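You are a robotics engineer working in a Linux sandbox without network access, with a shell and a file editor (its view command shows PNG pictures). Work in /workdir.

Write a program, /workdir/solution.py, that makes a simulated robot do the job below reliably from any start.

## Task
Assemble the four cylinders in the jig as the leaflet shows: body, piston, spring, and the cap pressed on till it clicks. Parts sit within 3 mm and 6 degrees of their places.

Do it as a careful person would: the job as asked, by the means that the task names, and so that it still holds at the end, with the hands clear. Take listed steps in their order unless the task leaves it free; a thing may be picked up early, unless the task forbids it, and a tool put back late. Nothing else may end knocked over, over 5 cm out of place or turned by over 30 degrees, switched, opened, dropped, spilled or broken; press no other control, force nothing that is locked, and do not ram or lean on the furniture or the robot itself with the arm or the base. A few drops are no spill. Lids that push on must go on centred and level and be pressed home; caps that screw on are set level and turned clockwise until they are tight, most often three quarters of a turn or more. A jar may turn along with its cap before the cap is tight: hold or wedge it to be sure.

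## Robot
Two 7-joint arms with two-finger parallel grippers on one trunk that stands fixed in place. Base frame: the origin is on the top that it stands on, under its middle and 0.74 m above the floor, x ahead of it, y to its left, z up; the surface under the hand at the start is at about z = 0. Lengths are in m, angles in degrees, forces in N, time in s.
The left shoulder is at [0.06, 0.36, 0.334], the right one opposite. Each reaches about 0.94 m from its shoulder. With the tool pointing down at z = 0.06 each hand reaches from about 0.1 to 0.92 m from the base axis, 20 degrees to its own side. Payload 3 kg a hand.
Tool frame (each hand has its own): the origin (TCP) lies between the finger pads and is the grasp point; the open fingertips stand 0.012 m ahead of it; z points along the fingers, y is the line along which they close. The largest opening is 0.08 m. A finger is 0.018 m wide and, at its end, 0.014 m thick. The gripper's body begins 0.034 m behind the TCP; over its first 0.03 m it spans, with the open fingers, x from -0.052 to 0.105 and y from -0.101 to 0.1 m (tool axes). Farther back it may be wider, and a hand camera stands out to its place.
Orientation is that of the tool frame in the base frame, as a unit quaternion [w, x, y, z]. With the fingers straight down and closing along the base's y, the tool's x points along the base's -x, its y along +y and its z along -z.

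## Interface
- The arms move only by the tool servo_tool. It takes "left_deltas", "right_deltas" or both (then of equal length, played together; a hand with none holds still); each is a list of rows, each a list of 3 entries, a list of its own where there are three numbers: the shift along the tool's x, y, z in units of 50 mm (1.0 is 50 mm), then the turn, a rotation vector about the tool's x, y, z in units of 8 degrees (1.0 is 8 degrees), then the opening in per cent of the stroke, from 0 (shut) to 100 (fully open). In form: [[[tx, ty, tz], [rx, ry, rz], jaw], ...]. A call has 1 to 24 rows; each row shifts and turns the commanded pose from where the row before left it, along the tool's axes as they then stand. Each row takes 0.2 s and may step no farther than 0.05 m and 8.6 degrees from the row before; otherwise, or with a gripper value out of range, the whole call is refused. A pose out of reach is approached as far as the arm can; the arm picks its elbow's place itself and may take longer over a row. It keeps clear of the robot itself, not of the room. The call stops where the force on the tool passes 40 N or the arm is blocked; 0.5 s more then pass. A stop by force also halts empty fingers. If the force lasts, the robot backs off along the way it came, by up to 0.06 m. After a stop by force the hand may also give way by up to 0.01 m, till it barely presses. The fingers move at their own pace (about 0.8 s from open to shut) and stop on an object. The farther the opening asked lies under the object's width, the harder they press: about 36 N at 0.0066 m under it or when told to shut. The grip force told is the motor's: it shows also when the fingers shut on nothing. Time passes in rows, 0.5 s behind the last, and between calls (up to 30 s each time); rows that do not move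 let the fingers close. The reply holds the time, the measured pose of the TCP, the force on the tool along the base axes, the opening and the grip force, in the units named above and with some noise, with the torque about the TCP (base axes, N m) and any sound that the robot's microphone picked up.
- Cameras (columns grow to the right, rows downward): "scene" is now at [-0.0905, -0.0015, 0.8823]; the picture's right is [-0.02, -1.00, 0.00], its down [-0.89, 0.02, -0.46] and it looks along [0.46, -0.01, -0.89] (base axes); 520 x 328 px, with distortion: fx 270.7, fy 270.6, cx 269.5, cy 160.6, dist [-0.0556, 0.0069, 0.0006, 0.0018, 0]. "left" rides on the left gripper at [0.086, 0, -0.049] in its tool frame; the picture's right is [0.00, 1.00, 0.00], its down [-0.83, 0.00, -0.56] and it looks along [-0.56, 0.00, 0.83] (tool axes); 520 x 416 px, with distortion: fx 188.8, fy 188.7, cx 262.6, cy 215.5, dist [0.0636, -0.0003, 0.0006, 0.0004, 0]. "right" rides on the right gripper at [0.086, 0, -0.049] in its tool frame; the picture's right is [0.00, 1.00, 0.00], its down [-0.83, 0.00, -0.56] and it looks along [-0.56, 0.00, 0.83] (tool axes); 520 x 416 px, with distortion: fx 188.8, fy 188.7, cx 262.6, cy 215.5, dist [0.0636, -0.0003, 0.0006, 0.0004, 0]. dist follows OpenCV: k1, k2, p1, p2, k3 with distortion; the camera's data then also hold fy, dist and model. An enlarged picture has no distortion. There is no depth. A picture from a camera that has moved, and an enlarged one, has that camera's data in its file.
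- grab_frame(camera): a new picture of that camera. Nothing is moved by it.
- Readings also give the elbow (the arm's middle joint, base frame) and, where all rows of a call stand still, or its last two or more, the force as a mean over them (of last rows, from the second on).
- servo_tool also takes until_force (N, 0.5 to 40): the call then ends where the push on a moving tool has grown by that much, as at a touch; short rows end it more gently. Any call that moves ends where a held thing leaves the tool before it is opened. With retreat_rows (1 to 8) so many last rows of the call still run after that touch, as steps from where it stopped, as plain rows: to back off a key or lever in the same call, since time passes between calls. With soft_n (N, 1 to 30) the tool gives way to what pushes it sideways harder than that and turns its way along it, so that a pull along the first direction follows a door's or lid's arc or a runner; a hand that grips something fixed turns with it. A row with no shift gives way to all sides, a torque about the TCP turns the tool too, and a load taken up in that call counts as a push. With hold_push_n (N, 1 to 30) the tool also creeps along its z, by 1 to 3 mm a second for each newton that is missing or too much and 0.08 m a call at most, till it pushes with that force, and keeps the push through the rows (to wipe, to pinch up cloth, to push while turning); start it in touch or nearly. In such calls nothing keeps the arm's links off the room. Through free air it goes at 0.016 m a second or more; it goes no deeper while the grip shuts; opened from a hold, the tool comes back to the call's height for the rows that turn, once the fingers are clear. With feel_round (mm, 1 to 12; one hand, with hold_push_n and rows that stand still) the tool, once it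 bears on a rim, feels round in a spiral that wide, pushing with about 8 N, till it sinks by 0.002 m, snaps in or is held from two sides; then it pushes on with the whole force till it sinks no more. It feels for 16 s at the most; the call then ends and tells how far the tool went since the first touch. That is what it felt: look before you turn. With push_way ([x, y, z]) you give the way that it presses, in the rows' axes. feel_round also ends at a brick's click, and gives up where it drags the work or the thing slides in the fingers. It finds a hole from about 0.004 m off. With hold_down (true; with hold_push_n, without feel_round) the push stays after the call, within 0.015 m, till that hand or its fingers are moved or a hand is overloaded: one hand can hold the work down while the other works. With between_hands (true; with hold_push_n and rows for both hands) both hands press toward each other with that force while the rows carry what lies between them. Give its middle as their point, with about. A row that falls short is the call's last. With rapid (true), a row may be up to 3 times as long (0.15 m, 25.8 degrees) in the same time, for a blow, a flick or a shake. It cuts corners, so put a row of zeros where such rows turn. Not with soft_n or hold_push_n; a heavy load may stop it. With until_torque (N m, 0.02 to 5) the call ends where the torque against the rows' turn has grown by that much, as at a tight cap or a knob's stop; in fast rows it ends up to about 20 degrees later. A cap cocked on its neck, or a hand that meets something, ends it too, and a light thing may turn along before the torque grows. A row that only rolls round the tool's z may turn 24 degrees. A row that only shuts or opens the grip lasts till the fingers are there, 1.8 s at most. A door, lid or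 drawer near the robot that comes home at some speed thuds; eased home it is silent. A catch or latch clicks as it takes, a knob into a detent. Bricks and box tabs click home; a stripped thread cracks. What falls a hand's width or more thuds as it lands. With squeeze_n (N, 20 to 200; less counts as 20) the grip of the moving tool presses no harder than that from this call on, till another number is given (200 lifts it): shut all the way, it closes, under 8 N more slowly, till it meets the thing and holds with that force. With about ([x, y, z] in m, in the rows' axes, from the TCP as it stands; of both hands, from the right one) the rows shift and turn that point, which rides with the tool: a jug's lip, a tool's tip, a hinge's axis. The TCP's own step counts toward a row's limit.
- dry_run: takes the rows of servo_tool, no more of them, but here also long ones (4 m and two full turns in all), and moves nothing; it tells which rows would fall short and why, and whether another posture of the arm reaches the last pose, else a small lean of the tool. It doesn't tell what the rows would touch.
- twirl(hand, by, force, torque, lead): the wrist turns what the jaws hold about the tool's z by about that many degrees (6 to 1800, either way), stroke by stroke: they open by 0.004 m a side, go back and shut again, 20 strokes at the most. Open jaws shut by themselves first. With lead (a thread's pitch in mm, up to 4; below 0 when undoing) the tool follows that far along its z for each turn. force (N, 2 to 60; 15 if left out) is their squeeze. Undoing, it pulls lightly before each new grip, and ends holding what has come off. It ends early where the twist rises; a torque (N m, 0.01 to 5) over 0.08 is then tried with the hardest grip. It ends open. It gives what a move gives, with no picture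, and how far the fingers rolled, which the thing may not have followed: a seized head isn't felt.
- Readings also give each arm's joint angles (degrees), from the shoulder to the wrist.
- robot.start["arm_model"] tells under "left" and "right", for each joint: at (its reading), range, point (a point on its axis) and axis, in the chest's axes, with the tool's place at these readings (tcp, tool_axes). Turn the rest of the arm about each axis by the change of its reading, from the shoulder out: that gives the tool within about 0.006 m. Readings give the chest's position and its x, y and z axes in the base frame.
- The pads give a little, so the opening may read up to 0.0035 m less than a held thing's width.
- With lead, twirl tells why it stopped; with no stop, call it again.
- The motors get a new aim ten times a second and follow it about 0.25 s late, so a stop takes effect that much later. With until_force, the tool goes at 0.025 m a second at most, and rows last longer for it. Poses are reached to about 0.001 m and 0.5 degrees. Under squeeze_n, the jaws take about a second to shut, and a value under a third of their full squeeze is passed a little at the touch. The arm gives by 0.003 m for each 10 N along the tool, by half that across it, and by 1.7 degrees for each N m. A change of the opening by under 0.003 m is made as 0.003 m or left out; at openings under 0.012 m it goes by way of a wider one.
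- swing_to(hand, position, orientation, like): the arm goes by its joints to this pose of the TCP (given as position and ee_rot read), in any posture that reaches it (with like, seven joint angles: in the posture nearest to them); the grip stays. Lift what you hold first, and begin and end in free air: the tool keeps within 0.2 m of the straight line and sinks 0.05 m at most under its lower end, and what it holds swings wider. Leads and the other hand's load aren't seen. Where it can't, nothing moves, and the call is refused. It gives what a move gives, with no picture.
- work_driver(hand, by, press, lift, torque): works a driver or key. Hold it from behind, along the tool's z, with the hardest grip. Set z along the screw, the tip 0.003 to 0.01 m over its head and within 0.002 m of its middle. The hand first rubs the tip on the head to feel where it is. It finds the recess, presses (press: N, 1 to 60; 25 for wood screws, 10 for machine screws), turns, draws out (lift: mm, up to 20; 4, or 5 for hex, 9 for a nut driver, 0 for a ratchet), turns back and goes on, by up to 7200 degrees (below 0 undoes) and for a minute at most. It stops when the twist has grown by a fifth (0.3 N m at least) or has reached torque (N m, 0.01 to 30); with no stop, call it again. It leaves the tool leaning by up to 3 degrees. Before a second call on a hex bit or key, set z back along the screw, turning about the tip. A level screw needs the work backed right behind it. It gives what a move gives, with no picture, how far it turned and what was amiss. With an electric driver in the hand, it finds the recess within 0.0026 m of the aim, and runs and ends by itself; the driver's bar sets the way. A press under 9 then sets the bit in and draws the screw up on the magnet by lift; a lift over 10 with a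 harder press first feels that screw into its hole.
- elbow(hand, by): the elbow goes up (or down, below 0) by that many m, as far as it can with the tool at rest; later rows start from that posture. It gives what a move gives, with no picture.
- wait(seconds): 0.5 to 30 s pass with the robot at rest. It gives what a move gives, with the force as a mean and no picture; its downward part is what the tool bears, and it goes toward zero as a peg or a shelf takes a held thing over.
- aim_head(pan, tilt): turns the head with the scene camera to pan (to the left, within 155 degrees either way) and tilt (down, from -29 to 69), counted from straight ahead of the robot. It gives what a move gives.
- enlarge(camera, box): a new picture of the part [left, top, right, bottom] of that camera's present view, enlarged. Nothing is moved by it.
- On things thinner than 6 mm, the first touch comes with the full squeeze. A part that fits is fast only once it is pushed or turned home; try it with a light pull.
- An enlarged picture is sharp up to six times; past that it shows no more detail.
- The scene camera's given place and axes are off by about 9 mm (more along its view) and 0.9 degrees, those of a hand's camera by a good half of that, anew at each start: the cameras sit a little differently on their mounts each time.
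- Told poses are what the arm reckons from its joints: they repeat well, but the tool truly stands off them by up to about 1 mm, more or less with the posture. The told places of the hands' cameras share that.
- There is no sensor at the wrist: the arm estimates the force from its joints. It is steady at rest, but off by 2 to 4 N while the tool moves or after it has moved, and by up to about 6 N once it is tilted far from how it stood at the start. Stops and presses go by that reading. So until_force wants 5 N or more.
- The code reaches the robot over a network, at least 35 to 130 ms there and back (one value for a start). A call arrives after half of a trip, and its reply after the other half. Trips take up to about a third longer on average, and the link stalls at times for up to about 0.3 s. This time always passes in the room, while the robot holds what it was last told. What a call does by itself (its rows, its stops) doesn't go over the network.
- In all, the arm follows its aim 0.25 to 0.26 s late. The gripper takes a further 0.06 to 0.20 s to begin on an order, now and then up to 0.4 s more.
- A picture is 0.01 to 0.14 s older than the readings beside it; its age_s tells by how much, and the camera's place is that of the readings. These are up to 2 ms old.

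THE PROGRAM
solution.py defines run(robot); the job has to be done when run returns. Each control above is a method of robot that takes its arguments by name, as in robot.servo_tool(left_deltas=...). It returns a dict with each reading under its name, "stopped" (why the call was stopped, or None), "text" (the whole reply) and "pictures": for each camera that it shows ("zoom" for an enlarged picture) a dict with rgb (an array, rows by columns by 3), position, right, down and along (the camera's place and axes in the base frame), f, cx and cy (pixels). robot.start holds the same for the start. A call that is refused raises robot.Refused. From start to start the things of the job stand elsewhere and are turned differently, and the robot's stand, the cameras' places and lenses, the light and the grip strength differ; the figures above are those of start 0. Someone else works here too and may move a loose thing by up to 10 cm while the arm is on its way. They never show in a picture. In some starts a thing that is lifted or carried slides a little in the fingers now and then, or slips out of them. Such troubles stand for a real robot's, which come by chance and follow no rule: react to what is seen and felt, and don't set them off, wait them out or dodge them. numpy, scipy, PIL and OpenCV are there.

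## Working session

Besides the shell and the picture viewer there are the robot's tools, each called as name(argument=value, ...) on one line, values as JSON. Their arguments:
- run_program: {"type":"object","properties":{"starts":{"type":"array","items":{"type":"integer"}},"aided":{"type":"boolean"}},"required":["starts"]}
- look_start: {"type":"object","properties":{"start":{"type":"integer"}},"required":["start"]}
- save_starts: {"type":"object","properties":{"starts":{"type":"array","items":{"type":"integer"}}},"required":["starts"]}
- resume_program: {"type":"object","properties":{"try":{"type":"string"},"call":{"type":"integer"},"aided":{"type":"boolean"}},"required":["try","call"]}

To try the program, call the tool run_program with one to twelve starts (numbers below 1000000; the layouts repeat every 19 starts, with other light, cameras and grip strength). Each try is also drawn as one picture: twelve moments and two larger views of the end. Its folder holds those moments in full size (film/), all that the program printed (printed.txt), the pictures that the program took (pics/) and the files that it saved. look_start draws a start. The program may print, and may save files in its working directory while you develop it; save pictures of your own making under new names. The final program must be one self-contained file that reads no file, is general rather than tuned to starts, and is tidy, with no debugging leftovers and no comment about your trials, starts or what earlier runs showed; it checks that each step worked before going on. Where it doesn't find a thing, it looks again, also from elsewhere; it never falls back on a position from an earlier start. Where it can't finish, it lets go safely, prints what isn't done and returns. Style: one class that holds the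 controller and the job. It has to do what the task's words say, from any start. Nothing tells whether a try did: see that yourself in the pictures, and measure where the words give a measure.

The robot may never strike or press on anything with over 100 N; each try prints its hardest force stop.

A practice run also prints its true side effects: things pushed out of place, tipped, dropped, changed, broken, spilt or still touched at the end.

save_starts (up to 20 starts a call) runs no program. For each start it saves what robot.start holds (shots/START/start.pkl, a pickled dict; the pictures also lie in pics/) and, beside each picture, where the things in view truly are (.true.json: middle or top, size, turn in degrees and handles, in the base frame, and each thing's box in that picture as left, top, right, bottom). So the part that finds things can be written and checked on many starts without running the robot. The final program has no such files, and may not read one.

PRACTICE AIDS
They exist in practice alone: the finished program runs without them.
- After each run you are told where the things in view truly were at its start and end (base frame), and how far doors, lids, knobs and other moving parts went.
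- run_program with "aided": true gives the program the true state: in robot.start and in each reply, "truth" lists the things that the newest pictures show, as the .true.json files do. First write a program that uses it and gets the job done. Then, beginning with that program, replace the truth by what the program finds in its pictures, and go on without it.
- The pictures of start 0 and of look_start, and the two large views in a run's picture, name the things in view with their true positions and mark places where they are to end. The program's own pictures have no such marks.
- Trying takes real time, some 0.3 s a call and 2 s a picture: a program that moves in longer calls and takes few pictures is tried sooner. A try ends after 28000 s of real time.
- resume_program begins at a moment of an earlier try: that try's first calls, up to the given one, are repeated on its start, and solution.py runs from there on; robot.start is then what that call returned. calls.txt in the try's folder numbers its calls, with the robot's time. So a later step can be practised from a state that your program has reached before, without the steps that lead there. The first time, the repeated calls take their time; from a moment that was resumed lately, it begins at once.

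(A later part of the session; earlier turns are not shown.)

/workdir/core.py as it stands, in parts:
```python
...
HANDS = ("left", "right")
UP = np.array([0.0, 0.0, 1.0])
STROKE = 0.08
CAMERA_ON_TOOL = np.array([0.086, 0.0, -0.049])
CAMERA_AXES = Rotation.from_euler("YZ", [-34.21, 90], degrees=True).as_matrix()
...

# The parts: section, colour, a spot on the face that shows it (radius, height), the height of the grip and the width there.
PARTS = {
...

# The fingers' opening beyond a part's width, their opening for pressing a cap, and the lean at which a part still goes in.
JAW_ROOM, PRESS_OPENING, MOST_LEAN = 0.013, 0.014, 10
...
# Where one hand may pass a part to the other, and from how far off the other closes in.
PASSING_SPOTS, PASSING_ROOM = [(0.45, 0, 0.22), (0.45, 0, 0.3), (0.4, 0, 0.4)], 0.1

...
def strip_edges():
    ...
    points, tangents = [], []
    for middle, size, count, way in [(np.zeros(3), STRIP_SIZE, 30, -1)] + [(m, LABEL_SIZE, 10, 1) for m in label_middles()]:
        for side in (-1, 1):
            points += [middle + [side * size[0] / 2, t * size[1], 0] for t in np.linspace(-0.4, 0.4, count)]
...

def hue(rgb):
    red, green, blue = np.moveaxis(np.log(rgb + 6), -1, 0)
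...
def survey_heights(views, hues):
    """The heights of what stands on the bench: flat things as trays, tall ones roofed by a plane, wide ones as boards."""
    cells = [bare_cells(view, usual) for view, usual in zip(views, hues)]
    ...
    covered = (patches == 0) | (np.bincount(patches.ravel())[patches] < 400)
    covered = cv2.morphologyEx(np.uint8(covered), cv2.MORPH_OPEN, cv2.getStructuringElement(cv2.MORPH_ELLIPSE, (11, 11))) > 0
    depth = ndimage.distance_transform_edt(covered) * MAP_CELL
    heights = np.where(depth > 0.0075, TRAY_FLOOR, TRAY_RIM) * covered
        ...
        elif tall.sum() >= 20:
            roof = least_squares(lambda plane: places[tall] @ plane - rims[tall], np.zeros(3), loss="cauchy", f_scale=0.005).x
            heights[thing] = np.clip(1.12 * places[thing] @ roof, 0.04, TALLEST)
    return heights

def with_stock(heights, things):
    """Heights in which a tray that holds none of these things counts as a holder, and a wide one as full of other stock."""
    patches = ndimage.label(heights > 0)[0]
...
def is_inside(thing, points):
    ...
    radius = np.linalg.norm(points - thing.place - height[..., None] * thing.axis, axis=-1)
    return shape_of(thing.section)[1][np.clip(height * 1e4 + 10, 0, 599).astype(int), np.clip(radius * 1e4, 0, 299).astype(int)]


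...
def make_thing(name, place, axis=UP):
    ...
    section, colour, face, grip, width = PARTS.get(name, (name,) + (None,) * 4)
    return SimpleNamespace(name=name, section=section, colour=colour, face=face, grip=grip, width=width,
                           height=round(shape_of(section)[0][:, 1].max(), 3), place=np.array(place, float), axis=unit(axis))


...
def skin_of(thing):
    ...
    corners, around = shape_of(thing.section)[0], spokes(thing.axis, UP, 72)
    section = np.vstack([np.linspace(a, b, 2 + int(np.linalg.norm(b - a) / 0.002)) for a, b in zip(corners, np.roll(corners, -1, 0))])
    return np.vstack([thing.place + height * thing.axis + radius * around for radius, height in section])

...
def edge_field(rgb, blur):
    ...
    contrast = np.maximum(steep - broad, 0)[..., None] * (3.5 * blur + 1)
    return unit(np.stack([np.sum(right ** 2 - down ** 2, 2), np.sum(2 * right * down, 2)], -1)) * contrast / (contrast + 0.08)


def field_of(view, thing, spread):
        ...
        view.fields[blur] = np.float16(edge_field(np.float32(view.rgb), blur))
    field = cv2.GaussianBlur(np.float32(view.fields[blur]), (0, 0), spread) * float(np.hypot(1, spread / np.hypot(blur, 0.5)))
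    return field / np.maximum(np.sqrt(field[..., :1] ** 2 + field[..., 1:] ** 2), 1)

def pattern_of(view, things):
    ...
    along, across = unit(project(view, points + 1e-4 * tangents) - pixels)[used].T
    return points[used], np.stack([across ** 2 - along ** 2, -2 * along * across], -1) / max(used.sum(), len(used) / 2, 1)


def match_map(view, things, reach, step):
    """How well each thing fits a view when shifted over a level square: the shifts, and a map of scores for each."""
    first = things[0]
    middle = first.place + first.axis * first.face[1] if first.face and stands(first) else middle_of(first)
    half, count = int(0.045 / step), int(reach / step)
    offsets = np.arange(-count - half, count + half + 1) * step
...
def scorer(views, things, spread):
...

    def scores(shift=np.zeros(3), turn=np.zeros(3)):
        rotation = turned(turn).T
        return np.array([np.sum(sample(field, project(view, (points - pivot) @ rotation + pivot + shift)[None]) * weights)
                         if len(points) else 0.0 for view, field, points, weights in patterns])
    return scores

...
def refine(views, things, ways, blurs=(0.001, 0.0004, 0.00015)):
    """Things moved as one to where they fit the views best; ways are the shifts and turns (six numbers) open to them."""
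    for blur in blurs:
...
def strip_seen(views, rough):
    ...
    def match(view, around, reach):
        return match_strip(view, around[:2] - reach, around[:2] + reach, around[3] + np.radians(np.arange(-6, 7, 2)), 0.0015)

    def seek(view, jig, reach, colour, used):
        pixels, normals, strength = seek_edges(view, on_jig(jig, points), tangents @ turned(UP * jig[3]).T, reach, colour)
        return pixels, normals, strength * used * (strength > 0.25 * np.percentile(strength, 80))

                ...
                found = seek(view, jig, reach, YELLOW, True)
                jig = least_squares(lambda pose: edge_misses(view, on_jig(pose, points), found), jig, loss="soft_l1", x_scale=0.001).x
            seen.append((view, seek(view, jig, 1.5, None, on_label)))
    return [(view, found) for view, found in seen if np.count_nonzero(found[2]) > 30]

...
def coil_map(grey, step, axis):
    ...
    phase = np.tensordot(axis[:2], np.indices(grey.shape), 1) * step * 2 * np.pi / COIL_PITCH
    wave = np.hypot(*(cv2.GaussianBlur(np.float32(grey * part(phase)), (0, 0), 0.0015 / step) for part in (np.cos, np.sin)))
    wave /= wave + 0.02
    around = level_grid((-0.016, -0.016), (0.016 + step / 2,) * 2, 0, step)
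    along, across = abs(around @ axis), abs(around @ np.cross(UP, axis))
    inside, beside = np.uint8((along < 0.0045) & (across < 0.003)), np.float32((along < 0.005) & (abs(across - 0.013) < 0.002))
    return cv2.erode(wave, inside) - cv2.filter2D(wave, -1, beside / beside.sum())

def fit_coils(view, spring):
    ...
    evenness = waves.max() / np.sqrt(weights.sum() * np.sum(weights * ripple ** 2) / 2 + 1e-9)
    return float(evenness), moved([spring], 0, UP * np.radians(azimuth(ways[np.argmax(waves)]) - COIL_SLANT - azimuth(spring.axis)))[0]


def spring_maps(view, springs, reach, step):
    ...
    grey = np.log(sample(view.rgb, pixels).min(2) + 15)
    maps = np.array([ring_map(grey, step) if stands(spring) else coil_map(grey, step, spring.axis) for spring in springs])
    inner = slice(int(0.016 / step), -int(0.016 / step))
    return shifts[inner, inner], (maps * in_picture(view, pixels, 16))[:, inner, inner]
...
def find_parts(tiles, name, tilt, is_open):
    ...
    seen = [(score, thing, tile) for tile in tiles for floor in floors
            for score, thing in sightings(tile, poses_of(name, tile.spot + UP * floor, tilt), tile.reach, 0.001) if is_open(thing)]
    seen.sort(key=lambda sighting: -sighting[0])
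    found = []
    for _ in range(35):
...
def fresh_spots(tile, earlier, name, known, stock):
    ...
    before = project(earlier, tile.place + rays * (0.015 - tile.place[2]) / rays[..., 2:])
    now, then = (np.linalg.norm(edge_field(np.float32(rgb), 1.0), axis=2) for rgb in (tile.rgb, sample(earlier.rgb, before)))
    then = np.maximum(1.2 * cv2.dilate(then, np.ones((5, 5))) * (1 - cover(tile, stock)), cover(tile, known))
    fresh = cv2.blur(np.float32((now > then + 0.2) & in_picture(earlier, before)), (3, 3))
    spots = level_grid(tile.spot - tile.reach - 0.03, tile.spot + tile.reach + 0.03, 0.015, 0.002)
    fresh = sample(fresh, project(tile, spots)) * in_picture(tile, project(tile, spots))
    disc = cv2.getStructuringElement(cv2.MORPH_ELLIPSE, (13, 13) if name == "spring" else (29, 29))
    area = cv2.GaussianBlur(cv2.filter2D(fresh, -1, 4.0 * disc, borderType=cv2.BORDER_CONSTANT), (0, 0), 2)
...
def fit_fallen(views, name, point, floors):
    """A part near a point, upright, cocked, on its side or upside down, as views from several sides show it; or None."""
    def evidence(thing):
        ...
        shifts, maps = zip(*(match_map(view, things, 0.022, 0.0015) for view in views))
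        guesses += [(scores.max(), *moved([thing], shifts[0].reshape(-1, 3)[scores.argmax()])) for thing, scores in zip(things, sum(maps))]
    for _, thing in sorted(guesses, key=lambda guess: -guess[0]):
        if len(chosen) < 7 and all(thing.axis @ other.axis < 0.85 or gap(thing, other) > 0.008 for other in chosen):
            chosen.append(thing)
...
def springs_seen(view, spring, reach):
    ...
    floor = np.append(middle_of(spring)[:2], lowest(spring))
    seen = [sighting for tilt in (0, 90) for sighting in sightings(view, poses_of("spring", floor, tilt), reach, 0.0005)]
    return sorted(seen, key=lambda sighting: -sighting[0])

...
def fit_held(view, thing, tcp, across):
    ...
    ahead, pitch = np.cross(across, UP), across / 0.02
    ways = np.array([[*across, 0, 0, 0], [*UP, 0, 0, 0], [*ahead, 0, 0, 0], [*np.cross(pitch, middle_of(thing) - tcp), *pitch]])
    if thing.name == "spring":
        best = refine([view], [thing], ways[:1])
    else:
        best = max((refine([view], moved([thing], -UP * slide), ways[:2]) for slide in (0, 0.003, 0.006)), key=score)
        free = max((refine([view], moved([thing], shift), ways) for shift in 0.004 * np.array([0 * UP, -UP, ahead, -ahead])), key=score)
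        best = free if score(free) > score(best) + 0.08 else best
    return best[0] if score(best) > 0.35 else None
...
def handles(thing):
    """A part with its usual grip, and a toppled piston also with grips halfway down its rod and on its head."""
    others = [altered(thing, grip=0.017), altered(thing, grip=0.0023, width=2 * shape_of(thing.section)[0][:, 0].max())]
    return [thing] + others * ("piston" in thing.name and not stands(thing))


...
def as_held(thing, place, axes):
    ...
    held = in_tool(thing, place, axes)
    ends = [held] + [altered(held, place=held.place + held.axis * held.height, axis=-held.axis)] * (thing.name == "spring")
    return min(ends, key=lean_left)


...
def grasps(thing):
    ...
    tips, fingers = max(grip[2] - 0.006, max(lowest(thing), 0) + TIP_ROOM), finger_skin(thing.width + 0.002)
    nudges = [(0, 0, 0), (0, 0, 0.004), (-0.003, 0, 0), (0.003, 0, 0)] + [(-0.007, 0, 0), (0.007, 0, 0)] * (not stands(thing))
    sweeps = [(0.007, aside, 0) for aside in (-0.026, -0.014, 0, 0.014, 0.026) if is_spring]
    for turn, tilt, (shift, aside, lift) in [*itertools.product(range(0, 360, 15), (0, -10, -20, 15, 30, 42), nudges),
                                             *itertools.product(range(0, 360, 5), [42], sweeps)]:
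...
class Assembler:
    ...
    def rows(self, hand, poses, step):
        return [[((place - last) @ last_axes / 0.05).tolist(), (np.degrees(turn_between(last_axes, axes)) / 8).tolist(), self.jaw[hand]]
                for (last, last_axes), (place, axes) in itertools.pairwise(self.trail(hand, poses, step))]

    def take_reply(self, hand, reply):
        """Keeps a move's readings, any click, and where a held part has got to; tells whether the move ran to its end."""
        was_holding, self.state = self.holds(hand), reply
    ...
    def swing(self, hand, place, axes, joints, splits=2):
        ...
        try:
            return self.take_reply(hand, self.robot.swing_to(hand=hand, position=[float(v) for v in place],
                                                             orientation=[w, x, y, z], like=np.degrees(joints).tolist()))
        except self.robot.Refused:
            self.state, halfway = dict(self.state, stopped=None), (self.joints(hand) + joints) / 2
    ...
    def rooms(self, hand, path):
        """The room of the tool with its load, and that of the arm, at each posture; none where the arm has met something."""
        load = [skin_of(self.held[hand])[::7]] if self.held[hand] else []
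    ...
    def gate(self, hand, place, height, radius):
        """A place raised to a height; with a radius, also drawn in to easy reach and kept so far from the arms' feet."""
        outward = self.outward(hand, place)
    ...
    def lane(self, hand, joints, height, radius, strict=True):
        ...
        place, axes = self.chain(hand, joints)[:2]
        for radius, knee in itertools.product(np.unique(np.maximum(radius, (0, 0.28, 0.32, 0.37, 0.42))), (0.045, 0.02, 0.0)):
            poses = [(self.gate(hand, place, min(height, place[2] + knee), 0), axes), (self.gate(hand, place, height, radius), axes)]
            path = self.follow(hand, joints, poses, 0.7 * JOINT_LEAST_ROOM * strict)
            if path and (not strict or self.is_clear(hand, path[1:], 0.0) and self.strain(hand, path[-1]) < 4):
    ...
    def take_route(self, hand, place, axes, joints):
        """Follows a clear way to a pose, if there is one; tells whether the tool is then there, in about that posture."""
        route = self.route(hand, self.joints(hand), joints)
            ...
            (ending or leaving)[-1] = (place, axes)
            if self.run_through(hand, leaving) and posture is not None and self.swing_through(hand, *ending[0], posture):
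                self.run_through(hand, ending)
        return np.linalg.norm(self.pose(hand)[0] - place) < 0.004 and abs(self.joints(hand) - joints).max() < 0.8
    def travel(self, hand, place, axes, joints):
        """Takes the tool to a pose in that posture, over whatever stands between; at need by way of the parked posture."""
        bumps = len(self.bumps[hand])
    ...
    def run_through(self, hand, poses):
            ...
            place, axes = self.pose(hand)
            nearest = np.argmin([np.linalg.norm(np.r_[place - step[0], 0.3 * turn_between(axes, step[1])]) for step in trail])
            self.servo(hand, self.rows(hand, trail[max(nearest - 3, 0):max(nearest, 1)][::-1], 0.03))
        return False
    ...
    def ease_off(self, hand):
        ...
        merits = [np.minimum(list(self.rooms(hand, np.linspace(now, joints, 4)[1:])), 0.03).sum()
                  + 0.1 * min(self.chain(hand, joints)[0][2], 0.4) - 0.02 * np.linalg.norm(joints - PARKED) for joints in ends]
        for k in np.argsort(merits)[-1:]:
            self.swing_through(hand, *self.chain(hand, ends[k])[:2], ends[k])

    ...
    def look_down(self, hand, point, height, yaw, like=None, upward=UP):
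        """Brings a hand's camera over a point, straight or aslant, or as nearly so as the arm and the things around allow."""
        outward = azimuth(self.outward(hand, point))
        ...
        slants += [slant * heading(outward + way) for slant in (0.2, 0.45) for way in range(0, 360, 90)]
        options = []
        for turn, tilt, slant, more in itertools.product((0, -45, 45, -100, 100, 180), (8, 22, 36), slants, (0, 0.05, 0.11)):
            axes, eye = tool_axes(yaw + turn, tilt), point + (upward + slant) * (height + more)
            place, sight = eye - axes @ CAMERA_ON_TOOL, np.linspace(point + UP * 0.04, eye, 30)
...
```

```bash
cd /workdir && cp -r src src_036 && cp core.py core_036.py && python3 - <<'E'
from sub import *
sub('00_head.py',
('# The parts: section, colour, a spot on the face that shows it (radius, height), the height of the grip and the width there.',
 '# The parts: section, colour, a spot on the face that shows it (radius, height), and the grip\'s height and width.'),
("# The fingers' opening beyond a part's width, their opening for pressing a cap, and the lean at which a part still goes in.",
 "# The fingers' opening beyond a part's width, their opening for pressing a cap, and the most lean for going in."),
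('''UP = np.array([0.0, 0.0, 1.0])
''','''UP = np.array([0.0, 0.0, 1.0])
CUBE = np.array(list(itertools.product((-1.0, 1.0), repeat=3)))
'''))
sub('10_geom.py',
('''    for middle, size, count, way in [(np.zeros(3), STRIP_SIZE, 30, -1)] + [(m, LABEL_SIZE, 10, 1) for m in label_middles()]:
''','''    patches = [(np.zeros(3), STRIP_SIZE, 30, -1)] + [(middle, LABEL_SIZE, 10, 1) for middle in label_middles()]
    for middle, size, count, way in patches:
'''))
sub('12_map.py',
('''"""The heights of what stands on the bench: flat things as trays, tall ones roofed by a plane, wide ones as boards."""''',
 '''"""The heights of what is on the bench: flat things as trays, tall ones roofed by a plane, wide ones as boards."""'''),
('''    covered = cv2.morphologyEx(np.uint8(covered), cv2.MORPH_OPEN, cv2.getStructuringElement(cv2.MORPH_ELLIPSE, (11, 11))) > 0
''','''    covered = cv2.morphologyEx(np.uint8(covered), cv2.MORPH_OPEN, disc_of(11)) > 0
'''),
('''            roof = least_squares(lambda plane: places[tall] @ plane - rims[tall], np.zeros(3), loss="cauchy", f_scale=0.005).x
''','''            roof = least_squares(lambda plane: places[tall] @ plane - rims[tall], np.zeros(3),
                                 loss="cauchy", f_scale=0.005).x
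'''),
('''"""Heights in which a tray that holds none of these things counts as a holder, and a wide one as full of other stock."""''',
 '''"""Heights in which a tray with none of these things counts as a holder, and a wide one as full of other stock."""'''),
('''def hue(rgb):''','''def disc_of(size):
    return cv2.getStructuringElement(cv2.MORPH_ELLIPSE, (size, size))


def hue(rgb):'''))
sub('14_shapes.py',
('''    return shape_of(thing.section)[1][np.clip(height * 1e4 + 10, 0, 599).astype(int), np.clip(radius * 1e4, 0, 299).astype(int)]
''','''    rows, columns = np.clip(height * 1e4 + 10, 0, 599).astype(int), np.clip(radius * 1e4, 0, 299).astype(int)
    return shape_of(thing.section)[1][rows, columns]
'''),
('''    return SimpleNamespace(name=name, section=section, colour=colour, face=face, grip=grip, width=width,
                           height=round(shape_of(section)[0][:, 1].max(), 3), place=np.array(place, float), axis=unit(axis))
''','''    height = round(shape_of(section)[0][:, 1].max(), 3)
    return SimpleNamespace(name=name, section=section, colour=colour, face=face, grip=grip, width=width,
                           height=height, place=np.array(place, float), axis=unit(axis))
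'''),
('''    section = np.vstack([np.linspace(a, b, 2 + int(np.linalg.norm(b - a) / 0.002)) for a, b in zip(corners, np.roll(corners, -1, 0))])
''','''    section = np.vstack([np.linspace(start, end, 2 + int(np.linalg.norm(end - start) / 0.002))
                         for start, end in zip(corners, np.roll(corners, -1, 0))])
'''),
('''    return unit(np.stack([np.sum(right ** 2 - down ** 2, 2), np.sum(2 * right * down, 2)], -1)) * contrast / (contrast + 0.08)
''','''    doubled = np.stack([np.sum(right ** 2 - down ** 2, 2), np.sum(2 * right * down, 2)], -1)
    return unit(doubled) * contrast / (contrast + 0.08)
'''),
('''    field = cv2.GaussianBlur(np.float32(view.fields[blur]), (0, 0), spread) * float(np.hypot(1, spread / np.hypot(blur, 0.5)))
''','''    gain = float(np.hypot(1, spread / np.hypot(blur, 0.5)))
    field = cv2.GaussianBlur(np.float32(view.fields[blur]), (0, 0), spread) * gain
'''),
('''    return points[used], np.stack([across ** 2 - along ** 2, -2 * along * across], -1) / max(used.sum(), len(used) / 2, 1)
''','''    doubled = np.stack([across ** 2 - along ** 2, -2 * along * across], -1)
    return points[used], doubled / max(used.sum(), len(used) / 2, 1)
'''),
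('''    def scores(shift=np.zeros(3), turn=np.zeros(3)):
        rotation = turned(turn).T
        return np.array([np.sum(sample(field, project(view, (points - pivot) @ rotation + pivot + shift)[None]) * weights)
                         if len(points) else 0.0 for view, field, points, weights in patterns])
''','''    def score(view, field, points, weights):
        return np.sum(sample(field, project(view, points)[None]) * weights) if len(points) else 0.0

    def scores(shift=np.zeros(3), turn=np.zeros(3)):
        rotation = turned(turn).T
        return np.array([score(view, field, (points - pivot) @ rotation + pivot + shift, weights)
                         for view, field, points, weights in patterns])
'''),
('''"""Things moved as one to where they fit the views best; ways are the shifts and turns (six numbers) open to them."""''',
 '''"""Things moved as one to where they fit the views best, along ways that are a shift and a turn (six numbers)."""'''))
sub('15_fit.py',
('''        return match_strip(view, around[:2] - reach, around[:2] + reach, around[3] + np.radians(np.arange(-6, 7, 2)), 0.0015)
''','''        turns = around[3] + np.radians(np.arange(-6, 7, 2))
        return match_strip(view, around[:2] - reach, around[:2] + reach, turns, 0.0015)
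'''),
('''        pixels, normals, strength = seek_edges(view, on_jig(jig, points), tangents @ turned(UP * jig[3]).T, reach, colour)
''','''        along = tangents @ turned(UP * jig[3]).T
        pixels, normals, strength = seek_edges(view, on_jig(jig, points), along, reach, colour)
'''),
('''                jig = least_squares(lambda pose: edge_misses(view, on_jig(pose, points), found), jig, loss="soft_l1", x_scale=0.001).x
''','''                jig = least_squares(lambda pose: edge_misses(view, on_jig(pose, points), found), jig,
                                    loss="soft_l1", x_scale=0.001).x
'''))
sub('16_find.py',
('''    wave = np.hypot(*(cv2.GaussianBlur(np.float32(grey * part(phase)), (0, 0), 0.0015 / step) for part in (np.cos, np.sin)))
''','''    wave = np.hypot(*(cv2.GaussianBlur(np.float32(grey * part), (0, 0), 0.0015 / step)
                      for part in (np.cos(phase), np.sin(phase))))
'''),
('''    inside, beside = np.uint8((along < 0.0045) & (across < 0.003)), np.float32((along < 0.005) & (abs(across - 0.013) < 0.002))
''','''    inside = np.uint8((along < 0.0045) & (across < 0.003))
    beside = np.float32((along < 0.005) & (abs(across - 0.013) < 0.002))
'''),
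('''    return float(evenness), moved([spring], 0, UP * np.radians(azimuth(ways[np.argmax(waves)]) - COIL_SLANT - azimuth(spring.axis)))[0]
''','''    turn = azimuth(ways[np.argmax(waves)]) - COIL_SLANT - azimuth(spring.axis)
    return float(evenness), moved([spring], 0, UP * np.radians(turn))[0]
'''),
('''    maps = np.array([ring_map(grey, step) if stands(spring) else coil_map(grey, step, spring.axis) for spring in springs])
''','''    maps = np.array([ring_map(grey, step) if stands(each) else coil_map(grey, step, each.axis) for each in springs])
'''),
('''            for score, thing in sightings(tile, poses_of(name, tile.spot + UP * floor, tilt), tile.reach, 0.001) if is_open(thing)]
''','''            for score, thing in sightings(tile, poses_of(name, tile.spot + UP * floor, tilt), tile.reach, 0.001)
            if is_open(thing)]
'''),
('''    now, then = (np.linalg.norm(edge_field(np.float32(rgb), 1.0), axis=2) for rgb in (tile.rgb, sample(earlier.rgb, before)))
''','''    now, then = (np.linalg.norm(edge_field(np.float32(rgb), 1.0), axis=2)
                 for rgb in (tile.rgb, sample(earlier.rgb, before)))
'''),
('''cv2.getStructuringElement(cv2.MORPH_ELLIPSE, (13, 13) if name == "spring" else (29, 29))''','''disc_of(13 if name == "spring" else 29)'''),
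('''"""A part near a point, upright, cocked, on its side or upside down, as views from several sides show it; or None."""''',
 '''"""A part near a point, upright, cocked, on its side or upside down, as several views show it; or None."""'''),
('''        guesses += [(scores.max(), *moved([thing], shifts[0].reshape(-1, 3)[scores.argmax()])) for thing, scores in zip(things, sum(maps))]
''','''        guesses += [(scores.max(), *moved([thing], shifts[0].reshape(-1, 3)[scores.argmax()]))
                    for thing, scores in zip(things, sum(maps))]
'''),
('''    seen = [sighting for tilt in (0, 90) for sighting in sightings(view, poses_of("spring", floor, tilt), reach, 0.0005)]
''','''    seen = [found for tilt in (0, 90) for found in sightings(view, poses_of("spring", floor, tilt), reach, 0.0005)]
'''),
('''    first = things[0]
    guesses = [first] if stands(first) else [moved([first], 0, UP * turn)[0] for turn in np.radians(np.arange(-30, 31, 6))]
''','''    first, turns = things[0], np.radians(np.arange(-30, 31, 6))
    guesses = [first] if stands(first) else [moved([first], 0, UP * turn)[0] for turn in turns]
'''),
('''    ways = np.array([[*across, 0, 0, 0], [*UP, 0, 0, 0], [*ahead, 0, 0, 0], [*np.cross(pitch, middle_of(thing) - tcp), *pitch]])
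''','''    ways = np.array([[*across, 0, 0, 0], [*UP, 0, 0, 0], [*ahead, 0, 0, 0],
                     [*np.cross(pitch, middle_of(thing) - tcp), *pitch]])
'''),
('''        free = max((refine([view], moved([thing], shift), ways) for shift in 0.004 * np.array([0 * UP, -UP, ahead, -ahead])), key=score)
''','''        free = max((refine([view], moved([thing], 0.004 * way), ways) for way in (0, -UP, ahead, -ahead)), key=score)
'''))
sub('17_grasp.py',
('''    ends = [held] + [altered(held, place=held.place + held.axis * held.height, axis=-held.axis)] * (thing.name == "spring")
    return min(ends, key=lean_left)
''','''    reversal = altered(held, place=held.place + held.axis * held.height, axis=-held.axis)
    return min(held, reversal, key=lean_left) if thing.name == "spring" else held
'''),
('''    nudges = [(0, 0, 0), (0, 0, 0.004), (-0.003, 0, 0), (0.003, 0, 0)] + [(-0.007, 0, 0), (0.007, 0, 0)] * (not stands(thing))
''','''    nudges = [(0, 0, 0), (0, 0, 0.004), (-0.003, 0, 0), (0.003, 0, 0)]
    nudges += [] if stands(thing) else [(-0.007, 0, 0), (0.007, 0, 0)]
'''),
('''    others = [altered(thing, grip=0.017), altered(thing, grip=0.0023, width=2 * shape_of(thing.section)[0][:, 0].max())]
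    return [thing] + others * ("piston" in thing.name and not stands(thing))
''','''    if "piston" not in thing.name or stands(thing):
        return [thing]
    head_width = 2 * shape_of(thing.section)[0][:, 0].max()
    return [thing, altered(thing, grip=0.017), altered(thing, grip=0.0023, width=head_width)]
'''))
sub('20_motion.py',
('''        return [[((place - last) @ last_axes / 0.05).tolist(), (np.degrees(turn_between(last_axes, axes)) / 8).tolist(), self.jaw[hand]]
                for (last, last_axes), (place, axes) in itertools.pairwise(self.trail(hand, poses, step))]
''','''        """The rows for servo_tool that lead through these poses."""
        rows = []
        for (last, last_axes), (place, axes) in itertools.pairwise(self.trail(hand, poses, step)):
            shift, turn = (place - last) @ last_axes, np.degrees(turn_between(last_axes, axes))
            rows.append([(shift / 0.05).tolist(), (turn / 8).tolist(), self.jaw[hand]])
        return rows
'''),
('''"""Keeps a move's readings, any click, and where a held part has got to; tells whether the move ran to its end."""''',
 '''"""Keeps a move's readings, any click and where a held part has got to; tells whether it ran to its end."""'''),
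('''            return self.take_reply(hand, self.robot.swing_to(hand=hand, position=[float(v) for v in place],
                                                             orientation=[w, x, y, z], like=np.degrees(joints).tolist()))
''','''            reply = self.robot.swing_to(hand=hand, position=[float(v) for v in place], orientation=[w, x, y, z],
                                        like=np.degrees(joints).tolist())
            return self.take_reply(hand, reply)
'''))
sub('30_travel.py',
('''"""The room of the tool with its load, and that of the arm, at each posture; none where the arm has met something."""''',
 '''"""The room of the tool with its load, and of the arm, at each posture; none where the arm has met something."""'''),
('''"""A place raised to a height; with a radius, also drawn in to easy reach and kept so far from the arms' feet."""''',
 '''"""A place raised to a height; with a radius, also drawn in to easy reach and kept so far off the arms' feet."""'''),
('''        for radius, knee in itertools.product(np.unique(np.maximum(radius, (0, 0.28, 0.32, 0.37, 0.42))), (0.045, 0.02, 0.0)):
            poses = [(self.gate(hand, place, min(height, place[2] + knee), 0), axes), (self.gate(hand, place, height, radius), axes)]
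''','''        radii = np.unique(np.maximum(radius, (0, 0.28, 0.32, 0.37, 0.42)))
        for radius, knee in itertools.product(radii, (0.045, 0.02, 0.0)):
            poses = [(self.gate(hand, place, min(height, place[2] + knee), 0), axes),
                     (self.gate(hand, place, height, radius), axes)]
'''),
('''"""Follows a clear way to a pose, if there is one; tells whether the tool is then there, in about that posture."""''',
 '''"""Follows a clear way to a pose, if there is one; tells whether the arm got there in about that posture."""'''),
('''            if self.run_through(hand, leaving) and posture is not None and self.swing_through(hand, *ending[0], posture):
''','''            if self.run_through(hand, leaving) and ending and self.swing_through(hand, *ending[0], posture):
'''),
('''"""Takes the tool to a pose in that posture, over whatever stands between; at need by way of the parked posture."""''',
 '''"""Takes the tool to a pose in that posture, over what stands between; at need by way of the parked posture."""'''),
('''            nearest = np.argmin([np.linalg.norm(np.r_[place - step[0], 0.3 * turn_between(axes, step[1])]) for step in trail])
''','''            nearest = np.argmin([np.linalg.norm(np.r_[place - step_place, 0.3 * turn_between(axes, step_axes)])
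                                 for step_place, step_axes in trail])
'''),
('''                  + 0.1 * min(self.chain(hand, joints)[0][2], 0.4) - 0.02 * np.linalg.norm(joints - PARKED) for joints in ends]
''','''                  + 0.1 * min(self.chain(hand, joints)[0][2], 0.4) - 0.02 * np.linalg.norm(joints - PARKED)
                  for joints in ends]
'''))
sub('40_calib.py',
('''"""Brings a hand's camera over a point, straight or aslant, or as nearly so as the arm and the things around allow."""''',
 '''"""Brings a hand's camera over a point, straight or aslant, as nearly as the arm and the things around allow."""'''),
('''        options = []
        for turn, tilt, slant, more in itertools.product((0, -45, 45, -100, 100, 180), (8, 22, 36), slants, (0, 0.05, 0.11)):
''','''        turns, options = (0, -45, 45, -100, 100, 180), []
        for turn, tilt, slant, more in itertools.product(turns, (8, 22, 36), slants, (0, 0.05, 0.11)):
'''),
('''                cost = abs(turn) / 60 + tilt / 60 + 5 * np.linalg.norm(slant) + 8 * more + abs(column - 0.5) + 12 * hidden
                options.append((cost, hand, place, axes))
''','''                cost = abs(turn) / 60 + tilt / 60 + 5 * np.linalg.norm(slant) + 8 * more + abs(column - 0.5)
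                options.append((cost + 12 * hidden, hand, place, axes))
'''),
('''        for pan in (None, 0, -25, 25):
''','''        turns = np.radians(np.arange(-30, 31, 3))
        for pan in (None, 0, -25, 25):
'''),
('''(0.6, 0.5), np.radians(np.arange(-30, 31, 3)), 0.003)''','''(0.6, 0.5), turns, 0.003)'''),
('''                if self.go_to_best([(more * 20, hand, aim - (distance + farther + more) * axes[:, 2], axes) for more in (0, 0.03)]):
''','''                options = [(20 * more, hand, aim - (distance + farther + more) * axes[:, 2], axes) for more in (0, 0.03)]
                if self.go_to_best(options):
'''))
sub('50_search.py',
('''point + 0.048 * box_skin(-np.ones(3), np.ones(3), 2) * [1, 1, 0.4]''','''point + 0.048 * CUBE * [1, 1, 0.4]'''),
('''            views = [self.enlarge(hand, around) for upward in [UP] + [UP + 0.55 * heading(yaw + way) for way in (-100, 0, 100)]
                     if self.look_down(hand, point, 0.15, yaw, upward=upward)]
''','''            sides = [UP] + [UP + 0.55 * heading(yaw + way) for way in (-100, 0, 100)]
            views = [self.enlarge(hand, around) for side in sides if self.look_down(hand, point, 0.15, yaw, upward=side)]
'''),
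('''            earlier = tiles.pop(np.argmin([np.linalg.norm(tile.spot - point) + 0.07 * self.is_parked(tile.stand[0]) for tile in tiles]))
''','''            costs = [np.linalg.norm(tile.spot - point) + 0.07 * self.is_parked(tile.stand[0]) for tile in tiles]
            earlier = tiles.pop(np.argmin(costs))
'''),
('''                    if self.missing(name) == missing and sum(np.linalg.norm(spot - other) < 0.02 for other in examined) < 2:
''','''                    looks = sum(np.linalg.norm(spot - other) < 0.02 for other in examined)
                    if self.missing(name) == missing and looks < 2:
'''),
('''(0.025 + reach) * box_skin(-np.ones(3), np.ones(3), 2) * [1, 1, 0.3])''','''(0.025 + reach) * CUBE * [1, 1, 0.3])'''),
('''        return [spring for score, spring in springs_seen(view, first, reach) if score > least and self.is_new(spring)][:1] or None
''','''        seen = [spring for score, spring in springs_seen(view, first, reach) if score > least and self.is_new(spring)]
        return seen[:1] or None
'''))
sub('60_handle.py',
('''"""A cost for how far the fingers reach into what these maps show, and for how near the hand comes to anything."""''',
 '''"""A cost for how far the fingers reach into what these maps show, and how near the hand comes to anything."""'''),
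('''            handle = taken and handle_at(taken, place)
            return finger_skin(handle.width + JAW_ROOM, opening_for(handle, place, axes)) if taken else finger_skin(opening)
''','''            if not taken:
                return finger_skin(opening)
            handle = handle_at(taken, place)
            return finger_skin(handle.width + JAW_ROOM, opening_for(handle, place, axes))
'''),
('''        options = [(cost + self.crowding(place, axes, fingers(place, axes), maps) + 0.6 * self.is_parked(hand), hand, place, axes)
                   for cost, hand, place, axes in options]
''','''        options = [(cost + self.crowding(place, axes, fingers(place, axes), maps) + 0.6 * self.is_parked(hand),
                    hand, place, axes) for cost, hand, place, axes in options]
'''),
('''        if self.pose(hand)[0][2] < (place + stretch)[2] or self.glide(hand, place + stretch, axes, step=0.005, until_force=10):
''','''        near = place + stretch
        if self.pose(hand)[0][2] < near[2] or self.glide(hand, near, axes, step=0.005, until_force=10):
'''),
('''        held = self.held[hand]
        return held is not None and -0.004 < self.state[f"{hand}_opening"] - held.width < 0.002 + 0.005 * (held.name == "spring")
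''','''        """Whether the fingers' opening bears out that the hand has its part."""
        held, opening = self.held[hand], self.state[f"{hand}_opening"]
        return held is not None and -0.004 < opening - held.width < (0.007 if held.name == "spring" else 0.002)
'''),
('''                cost += (failed_hand == hand and apart < 0.035) + (3 + 6 * np.exp(-twisted / 0.1)) * np.exp(-(apart / 0.012) ** 2)
''','''                cost += failed_hand == hand and apart < 0.035
                cost += (3 + 6 * np.exp(-twisted / 0.1)) * np.exp(-(apart / 0.012) ** 2)
'''),
('''"""Pairs of clear poses in which the two hands face each other, a part's top toward the one that is to take it."""''',
 '''"""Pairs of clear poses in which the hands face each other, a part's top toward the one that is to take it."""'''),
('''        options = [(10 * spot[2], giver, spot - axes @ held.place, axes) for spot in np.array(PASSING_SPOTS) for axes in turns]
''','''        options = [(10 * spot[2], giver, spot - axes @ held.place, axes) for spot in PASSING_SPOTS for axes in turns]
'''),
('''            for taking in self.clear_ones([(0, taker, place, axes_from(-top, way * giving[2][:, 0])) for way in (1, -1)], 0.06):
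''','''            crosswise = [(0, taker, place, axes_from(-top, way * giving[2][:, 0])) for way in (1, -1)]
            for taking in self.clear_ones(crosswise, 0.06):
'''),
('''        taker = other_hand(giver)
        taking = next((taking for giving, taking in itertools.islice(self.passing_poses(giver), 5) if self.travel(*giving)), None)
''','''        taker, pairs = other_hand(giver), itertools.islice(self.passing_poses(giver), 5)
        taking = next((taking for giving, taking in pairs if self.travel(*giving)), None)
'''),
('''            if self.glide(taker, meeting + 0.03 * thing.axis, step=0.015) and self.glide(taker, meeting, step=0.005, until_force=10):
''','''            if (self.glide(taker, meeting + 0.03 * thing.axis, step=0.015)
                    and self.glide(taker, meeting, step=0.005, until_force=10)):
'''),
('''"""Spots of bare bench around the jig, with room about them and in good reach of both arms: (cost, spot), best first."""''',
 '''"""Roomy spots of bare bench around the jig, in good reach of both arms: (cost, spot), best first."""'''),
('''        costs = 5 * np.linalg.norm(spots - self.pose(hand)[0], axis=1) - 80 * np.minimum(room, 0.05) + 20 * (room < 0.025)
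        costs += 9 * (abs(spots[:, 0] - self.jig[hand][0] - 0.095) > 0.165)
        costs += sum(15 * np.maximum(abs(np.linalg.norm(self.outward(arm, spots), axis=1) - 0.56) - 0.18, 0) for arm in HANDS)
''','''        costs = 5 * np.linalg.norm(spots - self.pose(hand)[0], axis=1) - 80 * np.minimum(room, 0.05)
        costs += 20 * (room < 0.025) + 9 * (abs(spots[:, 0] - self.jig[hand][0] - 0.095) > 0.165)
        for arm in HANDS:
            costs += 15 * np.maximum(abs(np.linalg.norm(self.outward(arm, spots), axis=1) - 0.56) - 0.18, 0)
'''),
('''            choice = self.plan([(cost - liked @ heading(yaw), hand, spot + UP * height, tool_axes(yaw, tilt))
                                for cost, spot in self.bare_spots(hand) for yaw in range(0, 360, 30)], held.width + JAW_ROOM)
''','''            options = [(cost - liked @ heading(yaw), hand, spot + UP * height, tool_axes(yaw, tilt))
                       for cost, spot in self.bare_spots(hand) for yaw in range(0, 360, 30)]
            choice = self.plan(options, held.width + JAW_ROOM)
'''),
('''        corners = 0.027 * box_skin(-np.ones(3), np.ones(3), 2)
        view = self.enlarge(hand, np.vstack([middle_of(thing) + corners, below[0].place + corners]))
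''','''        view = self.enlarge(hand, np.vstack([middle_of(thing) + 0.027 * CUBE, below[0].place + 0.027 * CUBE]))
'''),
('''middle_of(thing) + 0.033 * box_skin(-np.ones(3), np.ones(3), 2)''','''middle_of(thing) + 0.033 * CUBE'''),
('''            if self.lower(hand, place, axes, UP * (entry - home + 0.006)) > enough and "body" in held.name and self.holds(hand):
''','''            short = self.lower(hand, place, axes, UP * (entry - home + 0.006))
            if short > enough and "body" in held.name and self.holds(hand):
'''),
('''        choice = self.plan([(0, hand, cap.place + above, tool_axes(yaw)) for hand in HANDS for yaw in range(0, 360, 15)], PRESS_OPENING)
''','''        options = [(0, hand, cap.place + above, tool_axes(yaw)) for hand in HANDS for yaw in range(0, 360, 15)]
        choice = self.plan(options, PRESS_OPENING)
'''))
sub('00_head.py',('PASSING_SPOTS, PASSING_ROOM = [(0.45, 0, 0.22), (0.45, 0, 0.3), (0.4, 0, 0.4)], 0.1','PASSING_SPOTS, PASSING_ROOM = np.array([(0.45, 0, 0.22), (0.45, 0, 0.3), (0.4, 0, 0.4)]), 0.1'))
E
./build.sh trace;  awk '{n=length($0); if(n>120) print FILENAME":"FNR": "n": "$0}' src/*.py; cat > lint.py <<'E'
import ast,re,collections
src=open('/workdir/core.py').read(); t=ast.parse(src)
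names=collections.Counter(n.id for n in ast.walk(t) if isinstance(n,ast.Name) and isinstance(n.ctx,ast.Load))
attrs=collections.Counter(n.attr for n in ast.walk(t) if isinstance(n,ast.Attribute) and isinstance(n.ctx,ast.Load))
for n in t.body:
    if isinstance(n,ast.FunctionDef) and not names[n.name]: print('unused func',n.name)
    if isinstance(n,ast.Assign):
        for x in ast.walk(n.targets[0]):
            if isinstance(x,ast.Name) and not names[x.id]: print('unused const',x.id)
    if isinstance(n,(ast.Import,ast.ImportFrom)):
        for a in n.names:
            if not names[a.asname or a.name]: print('unused import',a.name)
    if isinstance(n,ast.ClassDef):
        for m in n.body:
            if isinstance(m,ast.FunctionDef) and not attrs[m.name]: print('unused method',m.name)
for f in ast.walk(t):
    if isinstance(f,ast.FunctionDef):
        st={n.id for n in ast.walk(f) if isinstance(n,ast.Name) and isinstance(n.ctx,ast.Store)}|{a.arg for a in f.args.args}
        ld={n.id for n in ast.walk(f) if isinstance(n,ast.Name) and isinstance(n.ctx,ast.Load)}
        if st-ld-{'_','self'}: print('unused local',f.name,st-ld-{'_','self'})
import builtins,symtable
top={s.get_name() for s in symtable.symtable(src,'c','exec').get_symbols() if s.is_assigned() or s.is_imported()}
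def walk(tb):
    for s in tb.get_symbols():
        if s.is_global() and s.is_referenced() and s.get_name() not in top and not hasattr(builtins,s.get_name()): print('undefined',tb.get_name(),s.get_name())
    for c in tb.get_children(): walk(c)
walk(symtable.symtable(src,'c','exec'))
st={n.attr for n in ast.walk(t) if isinstance(n,ast.Attribute) and isinstance(n.ctx,ast.Store)}
print('attrs never read',[a for a in st if not attrs[a]])
E
python3 lint.py
```

```text
src/40_calib.py:56: 121:                 options = [(20 * more, hand, aim - (distance + farther + more) * axes[:, 2], axes) for more in (0, 0.03)]
src/50_search.py:108: 121:             views = [self.enlarge(hand, around) for side in sides if self.look_down(hand, point, 0.15, yaw, upward=side)]
unused method __init__
unused func run
attrs never read []
```

```bash
cd /workdir && ls && wc -l src/*.py && cat build.sh && awk 'length>120{print FILENAME": "FNR}' src/*.py
```

```text
__pycache__
a.pkl
a.txt
b.pkl
b.txt
ba.py
build.sh
cache
cache.py
cam.py
core.py
core_036.py
dev
dl.py
drops.py
held_springs.pkl
k1.txt
k2.txt
kin.py
kinsim.py
lint.py
mont.py
new1.py
new2.py
new3.py
o.png
o1.png
o2.png
pics
rl.py
runs
seat.py
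seg.py
shots
solution.py
src
src_024
src_025
src_028
src_029
src_031
src_033
src_034
src_036
src_old3
src_old4
start0
sub.py
t1.py
t10.py
t100.py
t101.py
t102.py
t103.py
t11.py
t12.py
t13.py
t14.py
t15.py
t16.py
t17.py
t18.py
t19.py
t2.py
t20.py
t21.py
t22.py
t23.py
t24.py
t25.py
t26.py
t27.py
t28.py
t29.py
t3.py
t30.py
t31.py
t32.py
t33.py
t34.py
t35.py
t36.py
t37.py
t38.py
t39.py
t4.py
t40.py
t41.py
t42.py
t43.py
t44.py
t45.py
t46.py
t47.py
t48.py
t49.py
t5.py
t50.py
t51.py
t52.py
t53.py
t54.py
t55.py
t56.py
t57.py
t58.py
t59.py
t6.py
t60.py
t61.py
t62.py
t63.py
t64.py
t65.py
t66.py
t67.py
t68.py
t69.py
t7.py
t70.py
t71.py
t72.py
t73.py
t74.py
t75.py
t76.py
t8.py
t80.py
t81.py
t82.py
t83.py
t84.py
t85.py
t9.py
t90.py
t91.py
t92.py
t93.py
t94.py
t95.py
t96.py
t97.py
t98.py
t99.py
tr.sh
v
xlib.py
   107 src/00_head.py
   208 src/10_geom.py
   108 src/12_map.py
   185 src/14_shapes.py
    47 src/15_fit.py
   231 src/16_find.py
   107 src/17_grasp.py
   184 src/20_motion.py
   166 src/30_travel.py
    63 src/40_calib.py
   153 src/50_search.py
   308 src/60_handle.py
    65 src/70_job.py
  1932 total
#!/bin/bash
cd /workdir; cat src/*.py > core.py
if [ -n "$1" ]; then cat core.py dev/log.py dev/$1.py > solution.py; else cp core.py solution.py; fi
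if [ -n "$2" ]; then sed -i "s/^SLIP = 0/SLIP = $2/" solution.py; fi
python3 -m py_compile solution.py
src/40_calib.py: 56
src/50_search.py: 108
```

```bash
cd /workdir && cat src/70_job.py
```

```text
    # ---------------------------------------------------------------- the job

    def rank(self, thing, seat):
        """The order in which parts are taken: what has fallen on the jig, then what stands, the nearest first."""
        return not over_plate(self.jig["left"], middle_of(thing)), not stands(thing), gap(thing, self.seats[seat])

    def add_part(self, seat):
        """One try at fetching the next part for a seat and fitting it."""
        name = self.wanted[seat][len(self.stacks[seat])]
        if self.search_stands and not any(thing.name == name for thing in self.parts):
            self.search_all()
            self.search_lost(name, self.seats[seat].place)
        choices = [thing for thing in self.parts if thing.name == name]
        if not choices:
            return
        missing = self.missing(name)
        hand = self.pick(min(choices, key=lambda thing: self.rank(thing, seat)), seat)
        if self.holds(hand) and is_reversed(self.held[hand]):
            hand = self.pass_over(hand)
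        if self.holds(hand) and can_fit(self.held[hand]) and self.insert(hand, seat):
            self.leave_on(hand, seat)
        elif self.holds(hand):
            self.put_down(hand)
        if self.missing(name) > missing:
            self.held[hand] = None
            self.search_seats(hand, name, self.last_seen)
            self.search_lost(name, self.last_seen)

    def assemble(self):
        """All bodies, then all pistons, all springs and all caps, each cap pressed home at once."""
        for step, seat in itertools.product(range(4), range(4)):
            for _ in range(TRIES_PER_STEP):
                if len(self.stacks[seat]) == step:
                    self.add_part(seat)
                if len(self.stacks[seat]) == 4 and seat not in self.pressed:
                    self.press(seat)

    def finish(self):
        """Sets down what is still held, raises both arms and tells what is not done."""
        for hand in HANDS:
            try:
                if self.holds(hand):
                    self.put_down(hand)
                self.park(hand)
            except (RuntimeError, self.robot.Refused) as trouble:
                print(f"While clearing away: {trouble}.")
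        if not self.stacks:
            print("Not done: no cylinder is assembled.")
        for seat, stack in enumerate(self.stacks):
            if seat not in self.pressed:
                lacking = ", ".join(self.wanted[seat][len(stack):]) or "its cap's click"
                print(f"Not done: cylinder {seat + 1} from the left lacks {lacking}.")

    def work(self):
        try:
            self.survey()
            self.assemble()
        except (RuntimeError, self.robot.Refused) as trouble:
            print(f"Stopped: {trouble}.")
        self.finish()


def run(robot):
    Assembler(robot).work()
```

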